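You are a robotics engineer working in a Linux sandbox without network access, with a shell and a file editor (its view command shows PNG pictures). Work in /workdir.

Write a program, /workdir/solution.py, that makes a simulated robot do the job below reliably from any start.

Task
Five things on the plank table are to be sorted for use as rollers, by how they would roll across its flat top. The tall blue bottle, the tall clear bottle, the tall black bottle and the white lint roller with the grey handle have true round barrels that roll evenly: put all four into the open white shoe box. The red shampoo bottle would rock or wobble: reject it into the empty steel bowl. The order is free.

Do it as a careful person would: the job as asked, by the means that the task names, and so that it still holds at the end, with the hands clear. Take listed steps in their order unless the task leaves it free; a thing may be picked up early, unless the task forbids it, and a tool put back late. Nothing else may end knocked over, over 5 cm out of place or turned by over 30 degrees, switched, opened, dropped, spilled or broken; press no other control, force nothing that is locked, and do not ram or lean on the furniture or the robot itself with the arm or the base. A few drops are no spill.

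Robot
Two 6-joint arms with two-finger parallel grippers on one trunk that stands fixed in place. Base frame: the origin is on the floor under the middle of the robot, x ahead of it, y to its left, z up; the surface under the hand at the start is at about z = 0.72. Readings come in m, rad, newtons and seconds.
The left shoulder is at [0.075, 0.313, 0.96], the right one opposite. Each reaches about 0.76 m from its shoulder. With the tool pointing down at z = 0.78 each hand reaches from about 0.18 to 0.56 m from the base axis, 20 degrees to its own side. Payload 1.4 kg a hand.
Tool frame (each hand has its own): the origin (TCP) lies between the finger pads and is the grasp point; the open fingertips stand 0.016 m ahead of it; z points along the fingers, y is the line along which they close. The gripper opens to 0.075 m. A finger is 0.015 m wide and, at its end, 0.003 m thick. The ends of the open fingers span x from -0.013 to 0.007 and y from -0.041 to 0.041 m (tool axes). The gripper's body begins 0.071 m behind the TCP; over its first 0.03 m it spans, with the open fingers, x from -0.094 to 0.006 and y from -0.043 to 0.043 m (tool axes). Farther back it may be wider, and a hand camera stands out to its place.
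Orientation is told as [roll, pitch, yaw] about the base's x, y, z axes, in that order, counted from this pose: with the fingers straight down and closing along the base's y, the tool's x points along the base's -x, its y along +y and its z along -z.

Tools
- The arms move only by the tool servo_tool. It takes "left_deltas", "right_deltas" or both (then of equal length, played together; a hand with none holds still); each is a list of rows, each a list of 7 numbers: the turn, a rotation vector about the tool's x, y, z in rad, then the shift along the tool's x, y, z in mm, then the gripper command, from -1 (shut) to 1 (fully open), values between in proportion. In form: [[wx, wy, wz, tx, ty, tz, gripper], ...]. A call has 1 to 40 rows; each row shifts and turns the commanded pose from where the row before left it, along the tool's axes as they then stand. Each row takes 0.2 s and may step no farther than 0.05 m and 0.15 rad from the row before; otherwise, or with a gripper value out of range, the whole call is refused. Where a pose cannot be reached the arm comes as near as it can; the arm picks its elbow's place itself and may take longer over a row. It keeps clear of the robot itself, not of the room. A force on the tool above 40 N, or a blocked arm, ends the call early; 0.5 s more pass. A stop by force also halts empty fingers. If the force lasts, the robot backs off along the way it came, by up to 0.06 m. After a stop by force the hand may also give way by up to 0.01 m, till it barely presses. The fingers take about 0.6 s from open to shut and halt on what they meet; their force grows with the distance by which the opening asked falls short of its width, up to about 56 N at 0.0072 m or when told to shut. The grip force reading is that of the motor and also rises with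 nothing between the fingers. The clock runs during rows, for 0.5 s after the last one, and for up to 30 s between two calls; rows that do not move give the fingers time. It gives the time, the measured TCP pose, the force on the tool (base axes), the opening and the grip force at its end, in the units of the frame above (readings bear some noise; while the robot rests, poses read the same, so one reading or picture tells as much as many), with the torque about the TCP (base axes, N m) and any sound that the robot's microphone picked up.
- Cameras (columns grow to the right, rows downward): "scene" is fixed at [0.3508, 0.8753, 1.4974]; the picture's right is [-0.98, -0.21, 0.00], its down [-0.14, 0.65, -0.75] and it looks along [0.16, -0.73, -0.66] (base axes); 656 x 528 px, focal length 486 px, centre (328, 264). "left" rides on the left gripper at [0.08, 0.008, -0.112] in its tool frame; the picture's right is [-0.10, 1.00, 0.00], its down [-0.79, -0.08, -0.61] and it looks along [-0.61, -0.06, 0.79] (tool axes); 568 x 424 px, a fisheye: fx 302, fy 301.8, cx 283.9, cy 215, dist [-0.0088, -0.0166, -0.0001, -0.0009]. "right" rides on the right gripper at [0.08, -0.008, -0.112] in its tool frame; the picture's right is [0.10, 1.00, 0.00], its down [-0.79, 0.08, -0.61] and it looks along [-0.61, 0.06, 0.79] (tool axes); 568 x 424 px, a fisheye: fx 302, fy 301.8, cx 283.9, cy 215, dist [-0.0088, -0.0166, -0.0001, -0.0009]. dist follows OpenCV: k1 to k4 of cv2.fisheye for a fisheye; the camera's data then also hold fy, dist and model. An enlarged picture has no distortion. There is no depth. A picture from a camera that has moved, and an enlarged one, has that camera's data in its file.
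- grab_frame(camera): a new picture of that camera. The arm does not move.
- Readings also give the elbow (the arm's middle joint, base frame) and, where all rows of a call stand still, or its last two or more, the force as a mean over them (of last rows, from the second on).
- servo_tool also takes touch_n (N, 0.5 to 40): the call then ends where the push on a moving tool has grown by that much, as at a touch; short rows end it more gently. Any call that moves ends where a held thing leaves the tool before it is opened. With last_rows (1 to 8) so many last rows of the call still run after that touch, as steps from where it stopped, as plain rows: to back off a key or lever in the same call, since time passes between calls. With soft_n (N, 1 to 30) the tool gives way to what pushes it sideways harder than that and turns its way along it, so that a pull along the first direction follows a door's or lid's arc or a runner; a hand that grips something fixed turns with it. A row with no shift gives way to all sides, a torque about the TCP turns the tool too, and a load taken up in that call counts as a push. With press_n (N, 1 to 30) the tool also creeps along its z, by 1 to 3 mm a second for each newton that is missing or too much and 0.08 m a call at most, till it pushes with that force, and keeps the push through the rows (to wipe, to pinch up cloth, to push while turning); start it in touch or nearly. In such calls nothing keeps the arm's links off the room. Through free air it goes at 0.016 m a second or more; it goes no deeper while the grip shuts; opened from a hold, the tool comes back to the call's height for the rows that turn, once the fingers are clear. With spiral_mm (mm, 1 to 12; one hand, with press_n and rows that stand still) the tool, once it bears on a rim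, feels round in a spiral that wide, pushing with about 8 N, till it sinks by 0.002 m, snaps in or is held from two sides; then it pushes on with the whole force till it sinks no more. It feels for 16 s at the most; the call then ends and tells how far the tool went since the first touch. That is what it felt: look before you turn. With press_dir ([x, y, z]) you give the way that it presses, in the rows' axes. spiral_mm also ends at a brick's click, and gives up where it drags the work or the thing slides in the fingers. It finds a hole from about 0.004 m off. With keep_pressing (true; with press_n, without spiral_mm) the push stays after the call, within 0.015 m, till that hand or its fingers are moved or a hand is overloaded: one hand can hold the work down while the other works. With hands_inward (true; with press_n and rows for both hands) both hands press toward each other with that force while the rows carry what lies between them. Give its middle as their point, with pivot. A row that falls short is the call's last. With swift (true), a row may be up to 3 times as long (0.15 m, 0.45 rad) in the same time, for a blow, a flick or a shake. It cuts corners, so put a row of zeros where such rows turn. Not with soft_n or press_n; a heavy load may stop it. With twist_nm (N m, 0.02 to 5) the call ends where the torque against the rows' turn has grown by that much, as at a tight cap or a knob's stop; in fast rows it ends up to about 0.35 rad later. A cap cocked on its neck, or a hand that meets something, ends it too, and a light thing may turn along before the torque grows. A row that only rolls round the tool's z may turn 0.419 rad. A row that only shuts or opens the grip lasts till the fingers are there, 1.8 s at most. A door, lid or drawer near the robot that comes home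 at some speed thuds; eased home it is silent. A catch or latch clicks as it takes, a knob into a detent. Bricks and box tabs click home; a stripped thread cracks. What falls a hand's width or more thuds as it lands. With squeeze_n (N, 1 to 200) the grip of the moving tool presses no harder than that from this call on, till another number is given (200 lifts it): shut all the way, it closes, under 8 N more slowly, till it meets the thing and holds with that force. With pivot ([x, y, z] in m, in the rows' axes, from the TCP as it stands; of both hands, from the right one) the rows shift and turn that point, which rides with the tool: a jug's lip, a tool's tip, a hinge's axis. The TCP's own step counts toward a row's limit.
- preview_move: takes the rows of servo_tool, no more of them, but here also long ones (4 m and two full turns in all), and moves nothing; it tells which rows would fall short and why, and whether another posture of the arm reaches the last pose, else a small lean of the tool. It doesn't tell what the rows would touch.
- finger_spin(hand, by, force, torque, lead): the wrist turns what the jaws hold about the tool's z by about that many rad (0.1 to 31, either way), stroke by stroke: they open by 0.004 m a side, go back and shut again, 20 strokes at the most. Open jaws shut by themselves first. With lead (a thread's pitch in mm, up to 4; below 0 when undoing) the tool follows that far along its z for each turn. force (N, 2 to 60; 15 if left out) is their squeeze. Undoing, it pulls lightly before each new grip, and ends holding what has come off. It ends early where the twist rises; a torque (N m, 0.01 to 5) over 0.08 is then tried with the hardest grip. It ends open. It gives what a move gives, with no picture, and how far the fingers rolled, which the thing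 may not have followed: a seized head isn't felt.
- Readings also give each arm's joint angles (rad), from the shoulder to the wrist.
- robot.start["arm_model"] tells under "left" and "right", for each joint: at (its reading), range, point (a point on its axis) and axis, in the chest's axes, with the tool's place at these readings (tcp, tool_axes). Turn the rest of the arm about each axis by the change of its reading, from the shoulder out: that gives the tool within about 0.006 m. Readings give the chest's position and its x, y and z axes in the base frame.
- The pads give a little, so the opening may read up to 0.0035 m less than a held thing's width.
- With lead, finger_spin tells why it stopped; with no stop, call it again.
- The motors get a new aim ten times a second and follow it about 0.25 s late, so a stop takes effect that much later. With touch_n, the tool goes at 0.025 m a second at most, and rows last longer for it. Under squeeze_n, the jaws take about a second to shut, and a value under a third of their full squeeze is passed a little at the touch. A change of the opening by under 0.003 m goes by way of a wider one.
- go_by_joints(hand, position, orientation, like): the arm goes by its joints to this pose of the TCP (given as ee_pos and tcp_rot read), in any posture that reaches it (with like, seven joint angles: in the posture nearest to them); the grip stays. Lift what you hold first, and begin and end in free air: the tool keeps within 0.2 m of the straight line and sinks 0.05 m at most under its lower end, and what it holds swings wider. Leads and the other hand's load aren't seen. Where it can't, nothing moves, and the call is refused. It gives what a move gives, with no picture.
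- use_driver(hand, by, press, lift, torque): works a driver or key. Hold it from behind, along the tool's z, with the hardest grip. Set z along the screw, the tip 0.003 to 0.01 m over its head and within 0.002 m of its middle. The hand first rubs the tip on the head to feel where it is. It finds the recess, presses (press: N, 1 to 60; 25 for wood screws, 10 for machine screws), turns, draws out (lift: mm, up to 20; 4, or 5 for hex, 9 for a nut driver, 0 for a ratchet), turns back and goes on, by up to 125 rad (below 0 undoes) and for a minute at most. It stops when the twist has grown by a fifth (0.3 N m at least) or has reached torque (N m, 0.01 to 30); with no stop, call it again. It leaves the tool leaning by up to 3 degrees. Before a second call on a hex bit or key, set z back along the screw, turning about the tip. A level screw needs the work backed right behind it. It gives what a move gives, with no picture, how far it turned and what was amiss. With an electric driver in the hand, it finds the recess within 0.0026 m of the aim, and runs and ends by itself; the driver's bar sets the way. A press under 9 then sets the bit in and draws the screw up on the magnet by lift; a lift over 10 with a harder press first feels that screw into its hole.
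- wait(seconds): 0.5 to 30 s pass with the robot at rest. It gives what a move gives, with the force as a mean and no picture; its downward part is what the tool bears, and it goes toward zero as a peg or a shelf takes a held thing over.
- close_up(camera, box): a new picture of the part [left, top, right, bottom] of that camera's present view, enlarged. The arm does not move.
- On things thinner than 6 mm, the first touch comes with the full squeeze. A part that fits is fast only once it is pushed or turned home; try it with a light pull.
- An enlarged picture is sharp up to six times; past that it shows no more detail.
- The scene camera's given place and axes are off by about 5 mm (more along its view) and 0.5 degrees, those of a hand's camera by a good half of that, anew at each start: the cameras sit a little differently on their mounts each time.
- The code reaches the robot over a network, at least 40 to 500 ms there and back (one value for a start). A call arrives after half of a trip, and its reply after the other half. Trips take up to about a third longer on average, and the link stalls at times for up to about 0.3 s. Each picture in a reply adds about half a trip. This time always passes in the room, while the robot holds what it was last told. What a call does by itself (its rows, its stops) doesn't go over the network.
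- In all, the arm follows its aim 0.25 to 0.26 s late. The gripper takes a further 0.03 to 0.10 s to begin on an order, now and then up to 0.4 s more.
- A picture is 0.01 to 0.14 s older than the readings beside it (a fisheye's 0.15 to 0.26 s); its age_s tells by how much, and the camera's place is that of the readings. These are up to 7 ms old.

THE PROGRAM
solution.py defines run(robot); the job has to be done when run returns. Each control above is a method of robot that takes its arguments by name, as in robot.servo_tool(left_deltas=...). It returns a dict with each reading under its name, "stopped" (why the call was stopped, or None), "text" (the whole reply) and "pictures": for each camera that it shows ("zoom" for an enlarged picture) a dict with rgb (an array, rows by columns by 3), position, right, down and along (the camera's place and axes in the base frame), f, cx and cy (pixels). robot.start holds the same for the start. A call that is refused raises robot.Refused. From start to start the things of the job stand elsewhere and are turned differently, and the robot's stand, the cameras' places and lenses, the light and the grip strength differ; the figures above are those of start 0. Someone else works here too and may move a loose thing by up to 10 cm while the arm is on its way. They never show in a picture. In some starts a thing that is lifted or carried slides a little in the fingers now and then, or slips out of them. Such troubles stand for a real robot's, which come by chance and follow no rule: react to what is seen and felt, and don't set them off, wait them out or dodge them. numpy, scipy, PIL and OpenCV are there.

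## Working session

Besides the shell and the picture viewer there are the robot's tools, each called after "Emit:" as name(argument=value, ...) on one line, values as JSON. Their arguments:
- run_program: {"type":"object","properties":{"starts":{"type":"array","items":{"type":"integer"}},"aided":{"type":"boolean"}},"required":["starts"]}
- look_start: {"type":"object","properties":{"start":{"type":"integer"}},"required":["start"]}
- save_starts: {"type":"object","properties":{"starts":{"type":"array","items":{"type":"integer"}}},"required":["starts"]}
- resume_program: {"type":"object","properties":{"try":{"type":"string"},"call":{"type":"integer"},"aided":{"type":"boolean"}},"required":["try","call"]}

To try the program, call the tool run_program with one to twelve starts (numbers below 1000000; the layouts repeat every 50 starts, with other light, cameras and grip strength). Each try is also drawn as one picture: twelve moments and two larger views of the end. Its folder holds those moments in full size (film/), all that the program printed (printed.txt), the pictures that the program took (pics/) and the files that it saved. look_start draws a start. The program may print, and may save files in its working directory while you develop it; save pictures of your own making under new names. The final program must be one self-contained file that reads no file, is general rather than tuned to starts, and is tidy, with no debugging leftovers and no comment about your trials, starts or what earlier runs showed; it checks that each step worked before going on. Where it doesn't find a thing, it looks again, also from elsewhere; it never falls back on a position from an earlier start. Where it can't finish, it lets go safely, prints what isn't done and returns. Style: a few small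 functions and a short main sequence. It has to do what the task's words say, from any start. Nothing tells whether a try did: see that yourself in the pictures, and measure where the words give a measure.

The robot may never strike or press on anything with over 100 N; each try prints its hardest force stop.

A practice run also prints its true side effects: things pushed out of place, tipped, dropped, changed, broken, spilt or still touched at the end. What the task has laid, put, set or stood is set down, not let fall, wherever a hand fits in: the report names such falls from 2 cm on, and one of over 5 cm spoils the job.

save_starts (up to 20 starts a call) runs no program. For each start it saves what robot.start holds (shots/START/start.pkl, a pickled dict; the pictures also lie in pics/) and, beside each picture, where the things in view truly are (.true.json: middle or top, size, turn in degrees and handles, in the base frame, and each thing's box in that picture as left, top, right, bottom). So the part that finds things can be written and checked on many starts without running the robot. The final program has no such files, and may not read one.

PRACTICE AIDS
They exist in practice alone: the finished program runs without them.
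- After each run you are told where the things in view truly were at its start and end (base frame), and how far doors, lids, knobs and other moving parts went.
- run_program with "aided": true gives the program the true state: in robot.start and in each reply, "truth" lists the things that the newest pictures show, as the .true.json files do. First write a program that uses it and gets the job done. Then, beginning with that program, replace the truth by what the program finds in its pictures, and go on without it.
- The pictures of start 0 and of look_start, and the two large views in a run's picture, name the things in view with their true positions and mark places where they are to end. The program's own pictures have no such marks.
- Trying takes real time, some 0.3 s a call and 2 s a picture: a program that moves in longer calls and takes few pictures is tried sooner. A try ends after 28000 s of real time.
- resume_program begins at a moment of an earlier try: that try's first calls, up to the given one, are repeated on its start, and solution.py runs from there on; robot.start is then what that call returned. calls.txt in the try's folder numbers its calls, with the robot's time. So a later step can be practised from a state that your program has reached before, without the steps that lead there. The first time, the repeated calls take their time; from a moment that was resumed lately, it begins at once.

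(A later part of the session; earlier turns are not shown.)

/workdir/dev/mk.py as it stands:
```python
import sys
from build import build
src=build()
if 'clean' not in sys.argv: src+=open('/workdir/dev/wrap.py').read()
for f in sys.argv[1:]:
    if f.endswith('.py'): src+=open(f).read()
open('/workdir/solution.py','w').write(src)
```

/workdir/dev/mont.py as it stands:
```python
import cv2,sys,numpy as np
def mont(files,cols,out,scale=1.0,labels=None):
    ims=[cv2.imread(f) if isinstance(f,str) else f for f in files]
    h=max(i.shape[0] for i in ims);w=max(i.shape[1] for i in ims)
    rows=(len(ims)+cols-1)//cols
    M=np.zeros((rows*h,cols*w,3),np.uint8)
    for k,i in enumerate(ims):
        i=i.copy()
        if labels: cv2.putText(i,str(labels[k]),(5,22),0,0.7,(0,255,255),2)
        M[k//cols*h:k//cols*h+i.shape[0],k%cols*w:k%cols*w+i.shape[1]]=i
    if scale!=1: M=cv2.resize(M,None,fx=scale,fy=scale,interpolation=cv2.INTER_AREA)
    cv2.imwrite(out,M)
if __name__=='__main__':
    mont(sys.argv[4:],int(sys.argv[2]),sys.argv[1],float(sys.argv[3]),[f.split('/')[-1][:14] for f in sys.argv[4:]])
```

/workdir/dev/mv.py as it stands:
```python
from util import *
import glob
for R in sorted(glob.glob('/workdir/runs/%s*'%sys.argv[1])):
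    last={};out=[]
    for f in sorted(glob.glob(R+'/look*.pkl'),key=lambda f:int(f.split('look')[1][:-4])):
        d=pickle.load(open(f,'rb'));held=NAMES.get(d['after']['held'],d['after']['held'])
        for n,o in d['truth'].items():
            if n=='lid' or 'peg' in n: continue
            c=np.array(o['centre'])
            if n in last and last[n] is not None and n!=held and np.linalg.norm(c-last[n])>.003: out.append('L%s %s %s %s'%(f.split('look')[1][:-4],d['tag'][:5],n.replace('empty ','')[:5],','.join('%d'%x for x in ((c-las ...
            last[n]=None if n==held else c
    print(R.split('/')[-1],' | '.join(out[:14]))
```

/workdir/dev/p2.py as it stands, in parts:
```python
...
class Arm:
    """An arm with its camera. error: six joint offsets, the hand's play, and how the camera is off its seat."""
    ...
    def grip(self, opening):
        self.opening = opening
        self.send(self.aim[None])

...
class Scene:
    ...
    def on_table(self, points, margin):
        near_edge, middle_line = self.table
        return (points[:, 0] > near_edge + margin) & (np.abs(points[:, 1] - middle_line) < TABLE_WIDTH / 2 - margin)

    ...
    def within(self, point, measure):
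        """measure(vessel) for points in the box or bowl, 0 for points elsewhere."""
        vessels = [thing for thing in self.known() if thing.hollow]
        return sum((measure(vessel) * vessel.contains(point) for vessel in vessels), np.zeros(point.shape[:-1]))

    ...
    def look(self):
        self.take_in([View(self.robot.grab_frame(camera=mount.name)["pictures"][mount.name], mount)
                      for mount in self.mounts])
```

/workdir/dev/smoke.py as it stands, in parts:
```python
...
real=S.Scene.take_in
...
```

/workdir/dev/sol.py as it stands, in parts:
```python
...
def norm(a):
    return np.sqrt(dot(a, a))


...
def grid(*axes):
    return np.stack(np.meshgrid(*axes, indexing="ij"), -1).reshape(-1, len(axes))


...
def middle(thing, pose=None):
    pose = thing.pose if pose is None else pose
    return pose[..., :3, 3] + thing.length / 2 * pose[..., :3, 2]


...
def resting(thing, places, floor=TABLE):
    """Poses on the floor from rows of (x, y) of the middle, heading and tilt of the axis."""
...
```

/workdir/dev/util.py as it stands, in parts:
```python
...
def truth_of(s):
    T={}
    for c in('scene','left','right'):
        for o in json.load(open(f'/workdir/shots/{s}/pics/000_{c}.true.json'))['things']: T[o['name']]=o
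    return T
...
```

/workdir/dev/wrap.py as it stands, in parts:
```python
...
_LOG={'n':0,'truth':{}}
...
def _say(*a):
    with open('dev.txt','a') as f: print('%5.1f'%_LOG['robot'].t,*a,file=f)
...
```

Emit:
run_program(starts=[64,65,67,70,71,73,76,79], aided=true)

```text
start 64: the program ran to its end; ended at 349 s after 190 calls; force stops 0; side effects: none; picture: runs/017_start64/film.png
truly, at the start (base frame, m): lint roller middle [0.475, 0.389, 0.746], turned -95.0 degrees; shoe box middle [0.662, 0.155, 0.778], turned 90.0 degrees; empty black bottle middle [0.437, 0.148, 0.829], turned 168.0 degrees; empty clear bottle middle [0.513, 0.058, 0.819], turned -5.0 degrees; empty blue bottle middle [0.52, 0.22, 0.839], turned 90.0 degrees; red shampoo bottle middle [0.519, -0.055, 0.794], turned -91.0 degrees; bright steel rinse bowl middle [0.541, -0.367, 0.748], turned -98.0 degrees; lid middle [0.437, 0.148, 0.933], turned 168.0 degrees; lid middle [0.52, 0.22, 0.953], turned 90.0 degrees; lid middle [0.513, 0.058, 0.913], turned -5.0 degrees; lid middle [0.519, -0.055, 0.863], turned -91.0 degrees; green basket middle [0.752, -0.194, 0.751], turned 93.0 degrees
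truly, at the end (base frame, m): lint roller middle [0.621, 0.196, 0.832], turned 163.0 degrees; shoe box middle [0.662, 0.155, 0.778], turned 90.0 degrees; empty black bottle middle [0.681, 0.239, 0.833], turned 169.0 degrees; empty clear bottle middle [0.652, 0.075, 0.823], turned -31.0 degrees; empty blue bottle middle [0.686, 0.155, 0.843], turned 116.0 degrees; red shampoo bottle middle [0.543, -0.365, 0.798], turned -129.0 degrees; bright steel rinse bowl middle [0.541, -0.367, 0.748], turned -98.0 degrees; lid middle [0.543, -0.365, 0.867], turned -129.0 degrees; lid middle [0.681, 0.239, 0.937], turned 169.0 degrees; lid middle [0.686, 0.155, 0.957], turned 116.0 degrees
truly, parts that move: clothes peg jaw turns from 0 (shut) to 15 (open) degrees: -0 at the start, -0 to -0 on the way, -0 at the end; clothes peg jaw turns from 0 (shut) to 15 (open) degrees: -0 at the start, -0 to -0 on the way, -0 at the end; clothes peg jaw turns from 0 (shut) to 15 (open) degrees: -0 at the start, -0 to -0 on the way, -0 at the end; clothes peg jaw turns from 0 (shut) to 15 (open) degrees: -0 at the start, -0 to -0 on the way, -0 at the end; clothes peg jaw turns from 0 (shut) to 15 (open) degrees: -0 at the start, -0 to -0 on the way, -0 at the end; clothes peg jaw turns from 0 (shut) to 15 (open) degrees: -0 at the start, -0 to -0 on the way, -0 at the end; glass case lid turns from 0 (shut) to 105 (open) degrees: -0 at the start, -0 to -0 on the way, -0 at the end; soap pump slides from 0 (shut) to 13 (open) mm: -0 at the start, -0 to -0 on the way, -0 at the end
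All five things are sorted.

start 65: the program ran to its end; ended at 458 s after 229 calls; force stops 0; side effects: none; picture: runs/017_start65/film.png
truly, at the start (base frame, m): lint roller middle [0.528, 0.327, 0.746], turned 136.0 degrees; shoe box middle [0.662, 0.055, 0.778], turned 90.0 degrees; empty black bottle middle [0.496, -0.065, 0.829], turned -176.0 degrees; empty clear bottle middle [0.458, 0.06, 0.819], turned 96.0 degrees; empty blue bottle middle [0.507, 0.145, 0.839], turned -74.0 degrees; red shampoo bottle middle [0.566, -0.158, 0.794], turned 178.0 degrees; bright steel rinse bowl middle [0.535, -0.428, 0.748], turned 128.0 degrees; lid middle [0.496, -0.065, 0.933], turned -176.0 degrees; lid middle [0.458, 0.06, 0.913], turned 96.0 degrees; lid middle [0.566, -0.158, 0.863], turned 178.0 degrees; lid middle [0.507, 0.145, 0.953], turned -74.0 degrees
truly, at the end (base frame, m): lint roller middle [0.622, 0.162, 0.832], turned 171.0 degrees; shoe box middle [0.662, 0.055, 0.778], turned 90.0 degrees; empty black bottle middle [0.653, 0.078, 0.833], turned -176.0 degrees; empty clear bottle middle [0.653, -0.029, 0.823], turned 121.0 degrees; empty blue bottle middle [0.711, 0.159, 0.843], turned -74.0 degrees; red shampoo bottle middle [0.54, -0.427, 0.798], turned 126.0 degrees; bright steel rinse bowl middle [0.535, -0.428, 0.748], turned 128.0 degrees; lid middle [0.54, -0.427, 0.867], turned 126.0 degrees; lid middle [0.653, 0.078, 0.937], turned -176.0 degrees
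truly, parts that move: clothes peg jaw turns from 0 (shut) to 15 (open) degrees: -0 at the start, -0 to -0 on the way, -0 at the end; clothes peg jaw turns from 0 (shut) to 15 (open) degrees: -0 at the start, -0 to -0 on the way, -0 at the end; clothes peg jaw turns from 0 (shut) to 15 (open) degrees: -0 at the start, -0 to -0 on the way, -0 at the end; clothes peg jaw turns from 0 (shut) to 15 (open) degrees: -0 at the start, -0 to -0 on the way, -0 at the end; clothes peg jaw turns from 0 (shut) to 15 (open) degrees: -0 at the start, -0 to -0 on the way, -0 at the end; clothes peg jaw turns from 0 (shut) to 15 (open) degrees: -0 at the start, -0 to -0 on the way, -0 at the end; glass case lid turns from 0 (shut) to 105 (open) degrees: -0 at the start, -0 to -0 on the way, -0 at the end; soap pump slides from 0 (shut) to 13 (open) mm: -0 at the start, -0 to -0 on the way, -0 at the end
All five things are sorted.

start 67: the program ran to its end; ended at 366 s after 185 calls; force stops 0; side effects: none; picture: runs/017_start67/film.png
truly, at the start (base frame, m): lint roller middle [0.453, 0.382, 0.746], turned -93.0 degrees; shoe box middle [0.612, 0.155, 0.778], turned 90.0 degrees; empty black bottle middle [0.469, -0.044, 0.829], turned 94.0 degrees; empty clear bottle middle [0.429, 0.096, 0.819], turned 101.0 degrees; empty blue bottle middle [0.437, 0.222, 0.839], turned 14.0 degrees; red shampoo bottle middle [0.387, -0.009, 0.794], turned 86.0 degrees; bright steel rinse bowl middle [0.47, -0.224, 0.748], turned 6.0 degrees; lid middle [0.469, -0.044, 0.933], turned 93.0 degrees; lid middle [0.387, -0.009, 0.863], turned 86.0 degrees; lid middle [0.437, 0.222, 0.953], turned 14.0 degrees; green basket middle [0.702, -0.194, 0.751], turned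 93.0 degrees; lid middle [0.429, 0.096, 0.913], turned 101.0 degrees
truly, at the end (base frame, m): lint roller middle [0.569, 0.2, 0.832], turned 167.0 degrees; shoe box middle [0.612, 0.155, 0.778], turned 90.0 degrees; empty black bottle middle [0.635, 0.153, 0.833], turned 132.0 degrees; empty clear bottle middle [0.635, 0.066, 0.823], turned 114.0 degrees; empty blue bottle middle [0.638, 0.238, 0.843], turned 28.0 degrees; red shampoo bottle middle [0.477, -0.225, 0.798], turned 73.0 degrees; bright steel rinse bowl middle [0.47, -0.224, 0.748], turned 6.0 degrees; lid middle [0.477, -0.225, 0.867], turned 73.0 degrees; lid middle [0.638, 0.238, 0.957], turned 28.0 degrees; lid middle [0.635, 0.153, 0.937], turned 132.0 degrees; lid middle [0.635, 0.066, 0.917], turned 114.0 degrees
truly, parts that move: clothes peg jaw turns from 0 (shut) to 15 (open) degrees: -0 at the start, -0 to -0 on the way, -0 at the end; clothes peg jaw turns from 0 (shut) to 15 (open) degrees: -0 at the start, -0 to -0 on the way, -0 at the end; clothes peg jaw turns from 0 (shut) to 15 (open) degrees: -0 at the start, -0 to -0 on the way, -0 at the end; glass case lid turns from 0 (shut) to 105 (open) degrees: -0 at the start, -0 to -0 on the way, -0 at the end; soap pump slides from 0 (shut) to 13 (open) mm: -0 at the start, -0 to -0 on the way, -0 at the end; drying time dial turns from -60 (shut) to 60 (open) degrees: -60 at the start, -60 to -60 on the way, -60 at the end; stain remover spray trigger turns from 0 (shut) to 20 (open) degrees: -0 at the start, -0 to -0 on the way, -0 at the end
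All five things are sorted.

start 70: the program ran to its end; ended at 366 s after 194 calls; force stops 0; side effects: none; picture: runs/017_start70/film.png
truly, at the start (base frame, m): lint roller middle [0.567, 0.355, 0.746], turned 87.0 degrees; shoe box middle [0.712, 0.055, 0.778], turned 90.0 degrees; empty black bottle middle [0.515, -0.072, 0.829], turned -70.0 degrees; empty clear bottle middle [0.551, 0.024, 0.819], turned 20.0 degrees; empty blue bottle middle [0.559, 0.155, 0.839], turned 48.0 degrees; red shampoo bottle middle [0.646, -0.156, 0.794], turned -7.0 degrees; bright steel rinse bowl middle [0.599, -0.396, 0.748], turned 168.0 degrees; lid middle [0.515, -0.072, 0.933], turned -70.0 degrees; lid middle [0.551, 0.024, 0.913], turned 20.0 degrees; lid middle [0.646, -0.156, 0.863], turned -7.0 degrees; lid middle [0.559, 0.155, 0.953], turned 48.0 degrees
truly, at the end (base frame, m): lint roller middle [0.669, 0.167, 0.832], turned 144.0 degrees; shoe box middle [0.712, 0.055, 0.778], turned 90.0 degrees; empty black bottle middle [0.702, 0.074, 0.833], turned -45.0 degrees; empty clear bottle middle [0.668, -0.014, 0.823], turned 20.0 degrees; empty blue bottle middle [0.733, 0.154, 0.843], turned 47.0 degrees; red shampoo bottle middle [0.601, -0.392, 0.798], turned -71.0 degrees; bright steel rinse bowl middle [0.599, -0.396, 0.748], turned 168.0 degrees; lid middle [0.601, -0.392, 0.867], turned -71.0 degrees
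truly, parts that move: clothes peg jaw turns from 0 (shut) to 15 (open) degrees: -0 at the start, -0 to -0 on the way, -0 at the end; clothes peg jaw turns from 0 (shut) to 15 (open) degrees: -0 at the start, -0 to -0 on the way, -0 at the end; clothes peg jaw turns from 0 (shut) to 15 (open) degrees: -0 at the start, -0 to -0 on the way, -0 at the end; clothes peg jaw turns from 0 (shut) to 15 (open) degrees: -0 at the start, -0 to -0 on the way, -0 at the end; clothes peg jaw turns from 0 (shut) to 15 (open) degrees: -0 at the start, -0 to -0 on the way, -0 at the end; clothes peg jaw turns from 0 (shut) to 15 (open) degrees: -0 at the start, -0 to -0 on the way, -0 at the end; soap pump slides from 0 (shut) to 13 (open) mm: -0 at the start, -0 to -0 on the way, -0 at the end; drying time dial turns from -60 (shut) to 60 (open) degrees: -60 at the start, -60 to -60 on the way, -60 at the end
All five things are sorted.

start 71: the program ran to its end; ended at 410 s after 223 calls; force stops 0; side effects: none; picture: runs/017_start71/film.png
truly, at the start (base frame, m): lint roller middle [0.549, 0.375, 0.746], turned -18.0 degrees; shoe box middle [0.662, 0.105, 0.778], turned 90.0 degrees; empty black bottle middle [0.465, -0.016, 0.829], turned 166.0 degrees; empty clear bottle middle [0.456, 0.072, 0.819], turned -74.0 degrees; empty blue bottle middle [0.486, 0.204, 0.839], turned 87.0 degrees; red shampoo bottle middle [0.528, -0.147, 0.794], turned 156.0 degrees; bright steel rinse bowl middle [0.547, -0.407, 0.748], turned -82.0 degrees; lid middle [0.465, -0.016, 0.933], turned 166.0 degrees; lid middle [0.456, 0.072, 0.913], turned -74.0 degrees; lid middle [0.528, -0.147, 0.863], turned 156.0 degrees; lid middle [0.486, 0.204, 0.953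], turned 87.0 degrees
truly, at the end (base frame, m): lint roller middle [0.619, 0.168, 0.832], turned 170.0 degrees; shoe box middle [0.662, 0.105, 0.778], turned 90.0 degrees; empty black bottle middle [0.652, 0.102, 0.833], turned -156.0 degrees; empty clear bottle middle [0.655, 0.02, 0.823], turned -72.0 degrees; empty blue bottle middle [0.688, 0.181, 0.843], turned 83.0 degrees; red shampoo bottle middle [0.551, -0.406, 0.798], turned 135.0 degrees; bright steel rinse bowl middle [0.547, -0.407, 0.748], turned -82.0 degrees; lid middle [0.551, -0.406, 0.867], turned 135.0 degrees; lid middle [0.652, 0.102, 0.937], turned -156.0 degrees; lid middle [0.688, 0.181, 0.957], turned 83.0 degrees
truly, parts that move: clothes peg jaw turns from 0 (shut) to 15 (open) degrees: -0 at the start, -0 to -0 on the way, -0 at the end; clothes peg jaw turns from 0 (shut) to 15 (open) degrees: -0 at the start, -0 to -0 on the way, -0 at the end; clothes peg jaw turns from 0 (shut) to 15 (open) degrees: -0 at the start, -0 to -0 on the way, -0 at the end; clothes peg jaw turns from 0 (shut) to 15 (open) degrees: -0 at the start, -0 to -0 on the way, -0 at the end; clothes peg jaw turns from 0 (shut) to 15 (open) degrees: -0 at the start, -0 to -0 on the way, -0 at the end; clothes peg jaw turns from 0 (shut) to 15 (open) degrees: -0 at the start, -0 to -0 on the way, -0 at the end; soap pump slides from 0 (shut) to 13 (open) mm: -0 at the start, -0 to -0 on the way, -0 at the end; drying time dial turns from -60 (shut) to 60 (open) degrees: -60 at the start, -60 to -60 on the way, -60 at the end
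All five things are sorted.

start 73: the program ran to its end; ended at 484 s after 244 calls; force stops 0; side effects: none; picture: runs/017_start73/film.png
truly, at the start (base frame, m): lint roller middle [0.556, 0.379, 0.746], turned -15.0 degrees; shoe box middle [0.712, 0.155, 0.778], turned 90.0 degrees; empty black bottle middle [0.528, 0.031, 0.829], turned 71.0 degrees; empty clear bottle middle [0.551, 0.121, 0.819], turned -5.0 degrees; empty blue bottle middle [0.498, 0.252, 0.839], turned -114.0 degrees; red shampoo bottle middle [0.544, -0.074, 0.794], turned 124.0 degrees; bright steel rinse bowl middle [0.556, -0.267, 0.748], turned -120.0 degrees; lid middle [0.498, 0.252, 0.953], turned -114.0 degrees; lid middle [0.544, -0.074, 0.863], turned 124.0 degrees; lid middle [0.528, 0.031, 0.933], turned 71.0 degrees; lid middle [0.551, 0.121, 0.913], turned -5.0 degrees; green basket middle [0.802, -0.194, 0.751], turned 93.0 degrees
truly, at the end (base frame, m): lint roller middle [0.666, 0.042, 0.832], turned -129.0 degrees; shoe box middle [0.712, 0.155, 0.778], turned 90.0 degrees; empty black bottle middle [0.672, 0.173, 0.833], turned 97.0 degrees; empty clear bottle middle [0.698, 0.11, 0.823], turned -4.0 degrees; empty blue bottle middle [0.733, 0.256, 0.843], turned -127.0 degrees; red shampoo bottle middle [0.562, -0.268, 0.798], turned 98.0 degrees; bright steel rinse bowl middle [0.556, -0.267, 0.748], turned -120.0 degrees; lid middle [0.562, -0.268, 0.867], turned 98.0 degrees; lid middle [0.672, 0.173, 0.937], turned 97.0 degrees
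truly, parts that move: clothes peg jaw turns from 0 (shut) to 15 (open) degrees: -0 at the start, -0 to -0 on the way, -0 at the end; clothes peg jaw turns from 0 (shut) to 15 (open) degrees: -0 at the start, -0 to -0 on the way, -0 at the end; clothes peg jaw turns from 0 (shut) to 15 (open) degrees: -0 at the start, -0 to -0 on the way, -0 at the end; glass case lid turns from 0 (shut) to 105 (open) degrees: -0 at the start, -0 to -0 on the way, -0 at the end; soap pump slides from 0 (shut) to 13 (open) mm: -0 at the start, -0 to -0 on the way, -0 at the end; drying time dial turns from -60 (shut) to 60 (open) degrees: -60 at the start, -60 to -60 on the way, -60 at the end; stain remover spray trigger turns from 0 (shut) to 20 (open) degrees: -0 at the start, -0 to -0 on the way, -0 at the end; clothes peg jaw turns from 0 (shut) to 15 (open) degrees: -0 at the start, -0 to -0 on the way, -0 at the end
stopped in row 19 (left hand): the held thing left the tool; the commanded pose is now the measured one
All five things are sorted.

start 76: the program ran to its end; ended at 362 s after 192 calls; force stops 0; side effects: none; picture: runs/017_start76/film.png
truly, at the start (base frame, m): lint roller middle [0.454, 0.412, 0.746], turned -91.0 degrees; shoe box middle [0.662, 0.155, 0.778], turned 90.0 degrees; empty black bottle middle [0.485, 0.04, 0.829], turned 76.0 degrees; empty clear bottle middle [0.445, 0.131, 0.819], turned -109.0 degrees; empty blue bottle middle [0.466, 0.224, 0.839], turned 7.0 degrees; red shampoo bottle middle [0.449, -0.057, 0.794], turned -70.0 degrees; bright steel rinse bowl middle [0.497, -0.3, 0.748], turned 87.0 degrees; lid middle [0.466, 0.224, 0.953], turned 7.0 degrees; lid middle [0.445, 0.131, 0.913], turned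 -109.0 degrees; lid middle [0.449, -0.057, 0.863], turned -70.0 degrees; lid middle [0.485, 0.04, 0.933], turned 76.0 degrees; green basket middle [0.752, -0.194, 0.751], turned 93.0 degrees; power strip switch middle [0.527, -0.602, 0.6], turned to 9.0 degrees (shut -9.0, open 9.0)
truly, at the end (base frame, m): lint roller middle [0.618, 0.064, 0.832], turned 164.0 degrees; shoe box middle [0.662, 0.155, 0.778], turned 90.0 degrees; empty black bottle middle [0.685, 0.24, 0.833], turned 76.0 degrees; empty clear bottle middle [0.688, 0.091, 0.823], turned -109.0 degrees; empty blue bottle middle [0.658, 0.145, 0.843], turned 1.0 degrees; red shampoo bottle middle [0.502, -0.302, 0.798], turned -109.0 degrees; bright steel rinse bowl middle [0.497, -0.3, 0.748], turned 87.0 degrees; lid middle [0.502, -0.302, 0.867], turned -109.0 degrees; lid middle [0.658, 0.145, 0.957], turned 1.0 degrees; lid middle [0.685, 0.24, 0.937], turned 76.0 degrees
truly, parts that move: power strip switch turns from -9 (shut) to 9 (open) degrees: 9 at the start, 9 to 9 on the way, 9 at the end; clothes peg jaw turns from 0 (shut) to 15 (open) degrees: -0 at the start, -0 to -0 on the way, -0 at the end; clothes peg jaw turns from 0 (shut) to 15 (open) degrees: -0 at the start, -0 to -0 on the way, -0 at the end; clothes peg jaw turns from 0 (shut) to 15 (open) degrees: -0 at the start, -0 to -0 on the way, -0 at the end; clothes peg jaw turns from 0 (shut) to 15 (open) degrees: -0 at the start, -0 to -0 on the way, -0 at the end; clothes peg jaw turns from 0 (shut) to 15 (open) degrees: -0 at the start, -0 to -0 on the way, -0 at the end; clothes peg jaw turns from 0 (shut) to 15 (open) degrees: -0 at the start, -0 to -0 on the way, -0 at the end; soap pump slides from 0 (shut) to 13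 (open) mm: -0 at the start, -0 to -0 on the way, -0 at the end
All five things are sorted.

start 79: the program ran to its end; ended at 441 s after 256 calls; force stops 0; side effects: none; picture: runs/017_start79/film.png
truly, at the start (base frame, m): lint roller middle [0.56, 0.444, 0.746], turned -23.0 degrees; shoe box middle [0.662, 0.155, 0.778], turned 90.0 degrees; empty black bottle middle [0.49, 0.041, 0.829], turned -6.0 degrees; empty clear bottle middle [0.502, 0.151, 0.819], turned -43.0 degrees; empty blue bottle middle [0.445, 0.251, 0.839], turned -52.0 degrees; red shampoo bottle middle [0.543, -0.054, 0.794], turned -102.0 degrees; bright steel rinse bowl middle [0.543, -0.218, 0.748], turned -179.0 degrees; lid middle [0.543, -0.054, 0.863], turned -102.0 degrees; lid middle [0.445, 0.251, 0.953], turned -52.0 degrees; lid middle [0.49, 0.041, 0.933], turned -6.0 degrees; clothes peg jaw middle [0.758, -0.254, 0.729], turned to -0.0 degrees (shut 0.0, open 15.0); clothes peg middle [0.754, -0.247, 0.729], turned 176.0 degrees; green basket middle [0.752, -0.194, 0.751], turned 93.0 degrees; clothes peg jaw middle [0.755, -0.227, 0.729], turned to -0.0 degrees (shut 0.0, open 15.0); clothes peg middle [0.751, -0.22, 0.729], turned -177.0 degrees; clothes peg jaw middle [0.758, -0.2, 0.729], turned to -0.0 degrees (shut 0.0, open 15.0)
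truly, at the end (base frame, m): lint roller middle [0.62, 0.264, 0.832], turned -172.0 degrees; shoe box middle [0.662, 0.155, 0.778], turned 90.0 degrees; empty black bottle middle [0.657, 0.155, 0.833], turned 21.0 degrees; empty clear bottle middle [0.654, 0.068, 0.823], turned -80.0 degrees; empty blue bottle middle [0.682, 0.24, 0.843], turned -39.0 degrees; red shampoo bottle middle [0.546, -0.219, 0.798], turned -113.0 degrees; bright steel rinse bowl middle [0.543, -0.218, 0.748], turned -179.0 degrees; lid middle [0.546, -0.219, 0.867], turned -113.0 degrees; lid middle [0.657, 0.155, 0.937], turned 21.0 degrees; lid middle [0.682, 0.24, 0.957], turned -39.0 degrees
truly, parts that move: clothes peg jaw turns from 0 (shut) to 15 (open) degrees: -0 at the start, -0 to -0 on the way, -0 at the end; clothes peg jaw turns from 0 (shut) to 15 (open) degrees: -0 at the start, -0 to -0 on the way, -0 at the end; clothes peg jaw turns from 0 (shut) to 15 (open) degrees: -0 at the start, -0 to -0 on the way, -0 at the end; clothes peg jaw turns from 0 (shut) to 15 (open) degrees: -0 at the start, -0 to -0 on the way, -0 at the end; clothes peg jaw turns from 0 (shut) to 15 (open) degrees: -0 at the start, -0 to -0 on the way, -0 at the end; clothes peg jaw turns from 0 (shut) to 15 (open) degrees: -0 at the start, -0 to -0 on the way, -0 at the end; glass case lid turns from 0 (shut) to 105 (open) degrees: -0 at the start, -0 to -0 on the way, -0 at the end; soap pump slides from 0 (shut) to 13 (open) mm: -0 at the start, -0 to -0 on the way, -0 at the end
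the right hand has lost its load
All five things are sorted.
```

```bash
cd /workdir/dev; for s in 65 73 79; do echo == $s; grep -v " L[0-9]\|GRASP" ../runs/017_start$s/dev.txt | cut -c1-170; done; python3 mv.py 017 | grep -v shoel | cut -c1-200
```

```text
== 65
  0.0 TRAVEL go_to_lookout l 4 6 8 11 13 16 19 22 25 28 30 min 4
  8.4 MOVE red shampoo bottle right merit 24 h 0.138 gamma 55 
 82.6 RELEASE red shampoo bottle at [ 545. -428.  725.] tilt 1.5 w 0.0286
 90.2 MOVE clear bottle right merit 22 h 0.187 gamma 10 
160.8 RELEASE clear bottle at [655. -28. 723.] tilt 1.6 w 0.0304
169.7 MOVE black bottle right merit 19 h 0.207 gamma 10 
238.5 RELEASE black bottle at [653.  80. 723.] tilt 1.3 w 0.0303
248.3 MOVE blue bottle left merit 15 h 0.227 gamma 10 
306.2 RELEASE blue bottle at [713. 161. 726.] tilt 0.6 w 0.0303
315.5 MOVE lint roller left merit 17 h 0.062 gamma 10 staged
368.2 RELEASE lint roller at [496. 217. 745.] tilt 90.3 w 0.0508
378.7 MOVE lint roller left merit 16 h 0.175 gamma 25 
448.2 RELEASE lint roller at [622. 163. 723.] tilt 1.7 w 0.0292
456.2 END real 786s cpu 124s
== 73
  0.0 TRAVEL go_to_lookout l 0 1 4 7 11 14 18 21 25 28 30 min 0
  6.3 MOVE red shampoo bottle right merit 24 h 0.138 gamma 55 
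 79.7 RELEASE red shampoo bottle at [ 565. -269.  724.] tilt 1.1 w 0.0281
 87.1 MOVE clear bottle left merit 20 h 0.187 gamma 10 
147.7 RELEASE clear bottle at [701. 111. 723.] tilt 0.4 w 0.0299
158.7 MOVE black bottle left merit 14 h 0.207 gamma 25 
219.4 RELEASE black bottle at [676. 174. 723.] tilt 1.1 w 0.0299
227.8 MOVE blue bottle left merit 15 h 0.227 gamma 10 
285.5 RELEASE blue bottle at [735. 259. 726.] tilt 0.8 w 0.0302
295.0 MOVE lint roller left merit 15 h 0.181 gamma -175 staged
349.6 RELEASE lint roller at [572. 278. 749.] tilt 91.0 w 0.029
358.9 MOVE lint roller left merit 18 h 0.175 gamma -5 
395.0 STOP stopped in row 19 (left hand): the held thing left the tool; the commanded pose is now the measured one
395.0 SETBACK stopped in row 19 (left hand): the held thing left the tool; the commanded pose is now the measured one
405.9 MOVE lint roller left merit 12 h 0.175 gamma 25 
473.1 RELEASE lint roller at [669.  43. 724.] tilt 1.0 w 0.0244
482.3 END real 805s cpu 126s
== 79
  0.0 TRAVEL go_to_lookout l 3 5 7 10 13 16 19 22 25 28 30 min 3
  6.6 MOVE red shampoo bottle right merit 24 h 0.138 gamma 55 
 48.7 SETBACK the right hand has lost its load
 56.5 MOVE red shampoo bottle right merit 24 h 0.138 gamma 55 
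106.9 RELEASE red shampoo bottle at [ 551. -219.  724.] tilt 0.4 w 0.0282
113.6 MOVE clear bottle left merit 22 h 0.187 gamma 25 
179.3 RELEASE clear bottle at [658.  69. 722.] tilt 1.1 w 0.0298
188.4 MOVE black bottle left merit 21 h 0.207 gamma 25 
249.9 RELEASE black bottle at [657. 154. 723.] tilt 0.8 w 0.0298
258.2 MOVE blue bottle left merit 18 h 0.227 gamma 10 
315.4 RELEASE blue bottle at [683. 240. 723.] tilt 0.4 w 0.0301
323.9 MOVE lint roller left merit 16 h 0.181 gamma 170 staged
364.9 RELEASE lint roller at [643. 368. 754.] tilt 91.2 w 0.0291
373.4 MOVE lint roller left merit 17 h 0.176 gamma 40 
432.2 RELEASE lint roller at [620. 264. 724.] tilt 1.3 w 0.0291
439.8 END real 813s cpu 141s
```

View /workdir/runs/017_start73/film.png

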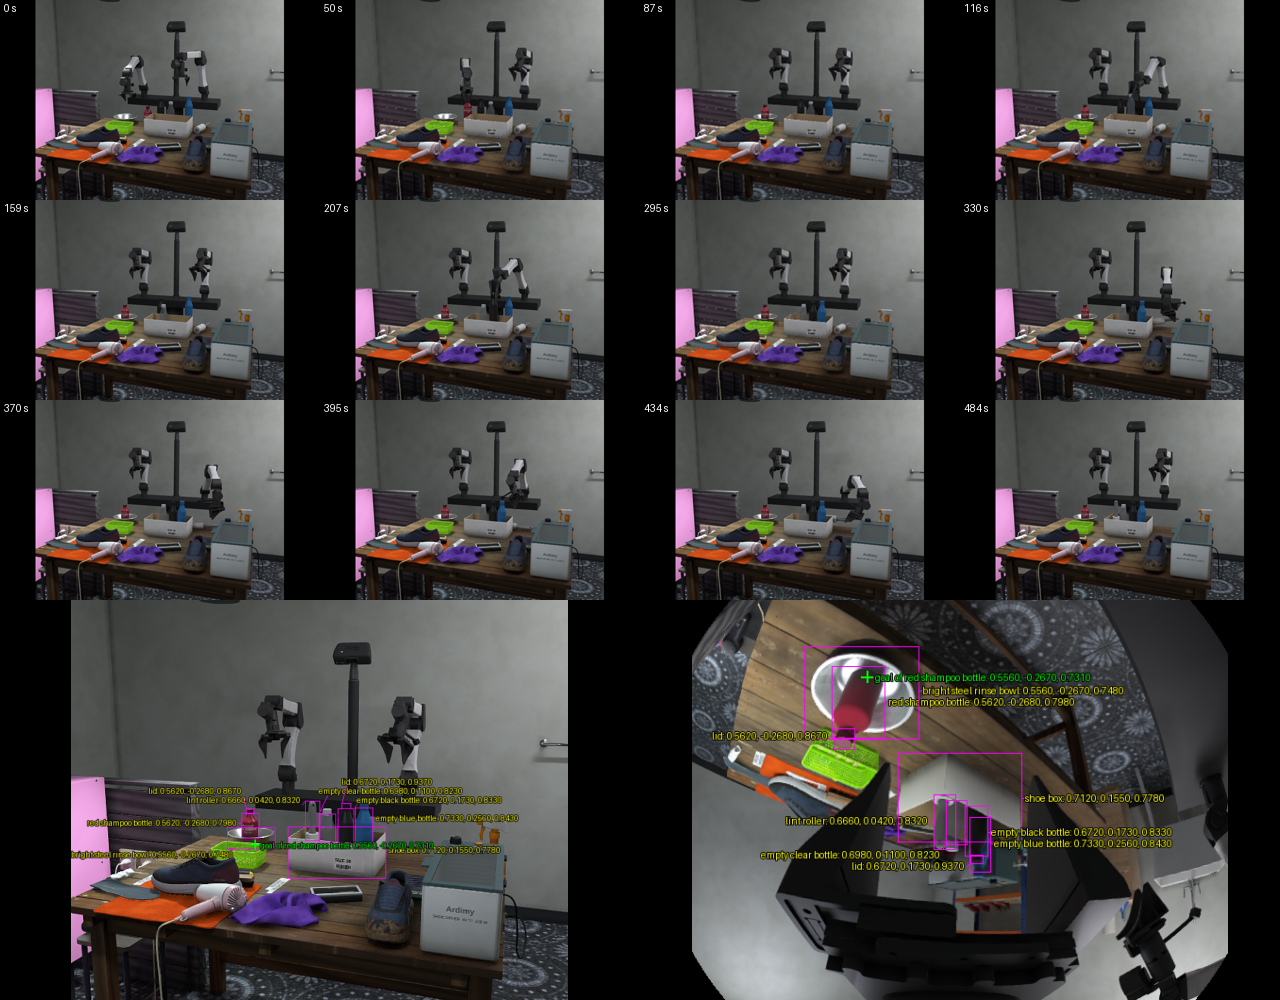

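```bash
cd /workdir/dev; python3 - <<'EOF'
from util import *
for s in (0,1,2,4,8,11):
    T=truth_of(s);o=T['red shampoo bottle'];print(s,{k:o[k] for k in o if k!='box'},round(T['lint roller']['yaw']))
EOF
cat > hack.py <<'EOF'


# ---- practice only: lay down a thing once
_put=put
def put(scene,arm,thing,opening,targets):
    yaw=[round(o['yaw']) for o in scene.robot.start['truth'] if o['name']=='lint roller'][0]
    name=('red shampoo bottle','black bottle')
    if thing.name not in name or _LOG.get(thing.name): return _put(scene,arm,thing,opening,targets)
    _LOG[thing.name]=1;_say('HACK lay',thing.name);_LOG['mv']-=1
    near=np.arange(-4,5);places=grid(near*.03,near*.03,np.arange(0,2*np.pi,np.pi/8),[np.pi/2])+[*middle(thing)[:2],0,0]
    poses=resting(thing,places);ok=(scene.within(places[:,:3],lambda v:1)==0)&scene.on_table(poses[:,:3,3],.05)&scene.on_table(places,.07)
    poses=poses[ok];bonus=-.01*norm(middle(thing,poses)-middle(thing))+.01*np.random.default_rng(abs(yaw)).random(len(poses))
    _put(scene,arm,thing,opening,lambda:(poses,bonus))
    thing.pose=None;scene.look()
EOF
python3 mk.py hack.py; export OMP_NUM_THREADS=1; time python3 smoke.py
```

```text
0 {'name': 'red shampoo bottle', 'centre': [0.505, -0.085, 0.794], 'size': [0.068, 0.068, 0.148], 'yaw': 156.0, 'tilt': 0, 'foot_top_z': [0.72, 0.868]} 110
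1 {'name': 'red shampoo bottle', 'centre': [0.535, -0.162, 0.794], 'size': [0.068, 0.068, 0.148], 'yaw': 83.0, 'tilt': 0, 'foot_top_z': [0.72, 0.868]} 56
2 {'name': 'red shampoo bottle', 'centre': [0.651, -0.106, 0.794], 'size': [0.068, 0.068, 0.148], 'yaw': 170.0, 'tilt': 0, 'foot_top_z': [0.72, 0.868]} -5
4 {'name': 'red shampoo bottle', 'centre': [0.442, -0.186, 0.794], 'size': [0.068, 0.068, 0.148], 'yaw': -16.0, 'tilt': 0, 'foot_top_z': [0.72, 0.868]} 13
8 {'name': 'red shampoo bottle', 'centre': [0.557, -0.076, 0.794], 'size': [0.068, 0.068, 0.148], 'yaw': -35.0, 'tilt': 0, 'foot_top_z': [0.72, 0.868]} 25
11 {'name': 'red shampoo bottle', 'centre': [0.449, -0.101, 0.794], 'size': [0.068, 0.068, 0.148], 'yaw': -15.0, 'tilt': 0, 'foot_top_z': [0.72, 0.868]} -163
  0.0 TRAVEL go_to_lookout l 4 6 8 11 14 17 20 23 25 28 30 min 4
  8.4 MOVE red shampoo bottle right merit 24 h 0.138 gamma 55 
 16.6 HACK lay red shampoo bottle
 16.6 SETBACK there is no room for the red shampoo bottle
 29.2 RELEASE red shampoo bottle at [ 513. -364.  722.] tilt 0.0 w 0.027999999999999997
 33.8 MOVE clear bottle left merit 23 h 0.187 gamma 25 
 57.8 RELEASE clear bottle at [651.  12. 722.] tilt 0.0 w 0.03
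 64.0 MOVE black bottle left merit 21 h 0.207 gamma 25 
 74.4 HACK lay black bottle
 74.4 SETBACK there is no room for the black bottle
 93.6 RELEASE black bottle at [651.  97. 722.] tilt 0.0 w 0.03
 99.4 MOVE blue bottle left merit 18 h 0.227 gamma 25 
124.2 RELEASE blue bottle at [682. 181. 722.] tilt 0.0 w 0.03
129.8 MOVE lint roller left merit 14 h 0.062 gamma -5 staged
153.8 RELEASE lint roller at [559. 351. 748.] tilt 90.0 w 0.048999999999999995
162.0 MOVE lint roller left merit 16 h 0.175 gamma 10 
197.2 RELEASE lint roller at [617. 207. 722.] tilt 0.0 w 0.02580364611293083
203.4 END real 74s cpu 74s
there is no room for the red shampoo bottle
there is no room for the black bottle
All five things are sorted.
real	1m14.641s
user	1m7.498s
sys	0m6.553s
```

```bash
cd /workdir/dev; cat > hack.py <<'EOF'


# ---- practice only: let a thing go part way through its carry, to exercise the recovery
_put=put
def put(scene,arm,thing,opening,targets):
    yaw=[round(o['yaw']) for o in scene.robot.start['truth'] if o['name']=='lint roller'][0]
    tall=('clear bottle','black bottle','blue bottle')[yaw%3]
    if thing.name in ('red shampoo bottle',tall) and not _LOG.get(thing.name):
        _LOG[thing.name]=1;_LOG['mv']-=1
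        _LOG['armed']=np.random.default_rng(abs(yaw)+len(thing.name)).uniform(.3,.65);_say('HACK drop',thing.name,'%.2f'%_LOG['armed'])
    return _put(scene,arm,thing,opening,targets)
_send=Arm.send
def _send2(arm,aims,**o):
    if not _LOG.get('armed') or len(aims)<6: return _send(arm,aims,**o)
    k=int(_LOG.pop('armed')*len(aims));real=arm.robot
    class Opener:
        def servo_tool(s,**kw):
            (n,rows),=kw.items()
            for r in rows[k-1:]: r[6]=.3
            return real.servo_tool(**{n:rows})
    arm.robot=Opener();_send(arm,aims[:k+1]);arm.robot=real;arm.grip(0)
    return 'hack: let go'
Arm.send=_send2
EOF
python3 mk.py hack.py; export OMP_NUM_THREADS=1; time python3 smoke.py
```

```text
  0.0 TRAVEL go_to_lookout l 4 6 8 11 14 17 20 23 25 28 30 min 4
  8.4 MOVE red shampoo bottle right merit 24 h 0.138 gamma 55 
 16.6 HACK drop red shampoo bottle 0.50
 19.2 SETBACK hack: let go
 30.2 RELEASE red shampoo bottle at [ 513. -364.  722.] tilt 0.0 w 0.027999999999999997
 34.8 MOVE clear bottle left merit 23 h 0.187 gamma 25 
 59.4 RELEASE clear bottle at [651.  12. 722.] tilt 0.0 w 0.03
 65.6 MOVE black bottle left merit 21 h 0.207 gamma 25 
 76.0 HACK drop black bottle 0.52
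 80.0 SETBACK hack: let go
 94.6 RELEASE black bottle at [651.  97. 722.] tilt 0.0 w 0.03
100.4 MOVE blue bottle left merit 18 h 0.227 gamma 25 
125.0 RELEASE blue bottle at [682. 181. 722.] tilt 0.0 w 0.03
130.6 MOVE lint roller left merit 14 h 0.062 gamma -5 staged
154.6 RELEASE lint roller at [559. 351. 748.] tilt 90.0 w 0.048999999999999995
162.8 MOVE lint roller left merit 16 h 0.175 gamma 10 
201.0 RELEASE lint roller at [617. 207. 722.] tilt 0.0 w 0.025803646112930873
207.2 END real 76s cpu 75s
hack: let go
hack: let go
All five things are sorted.
real	1m15.872s
user	1m10.068s
sys	0m5.267s
```

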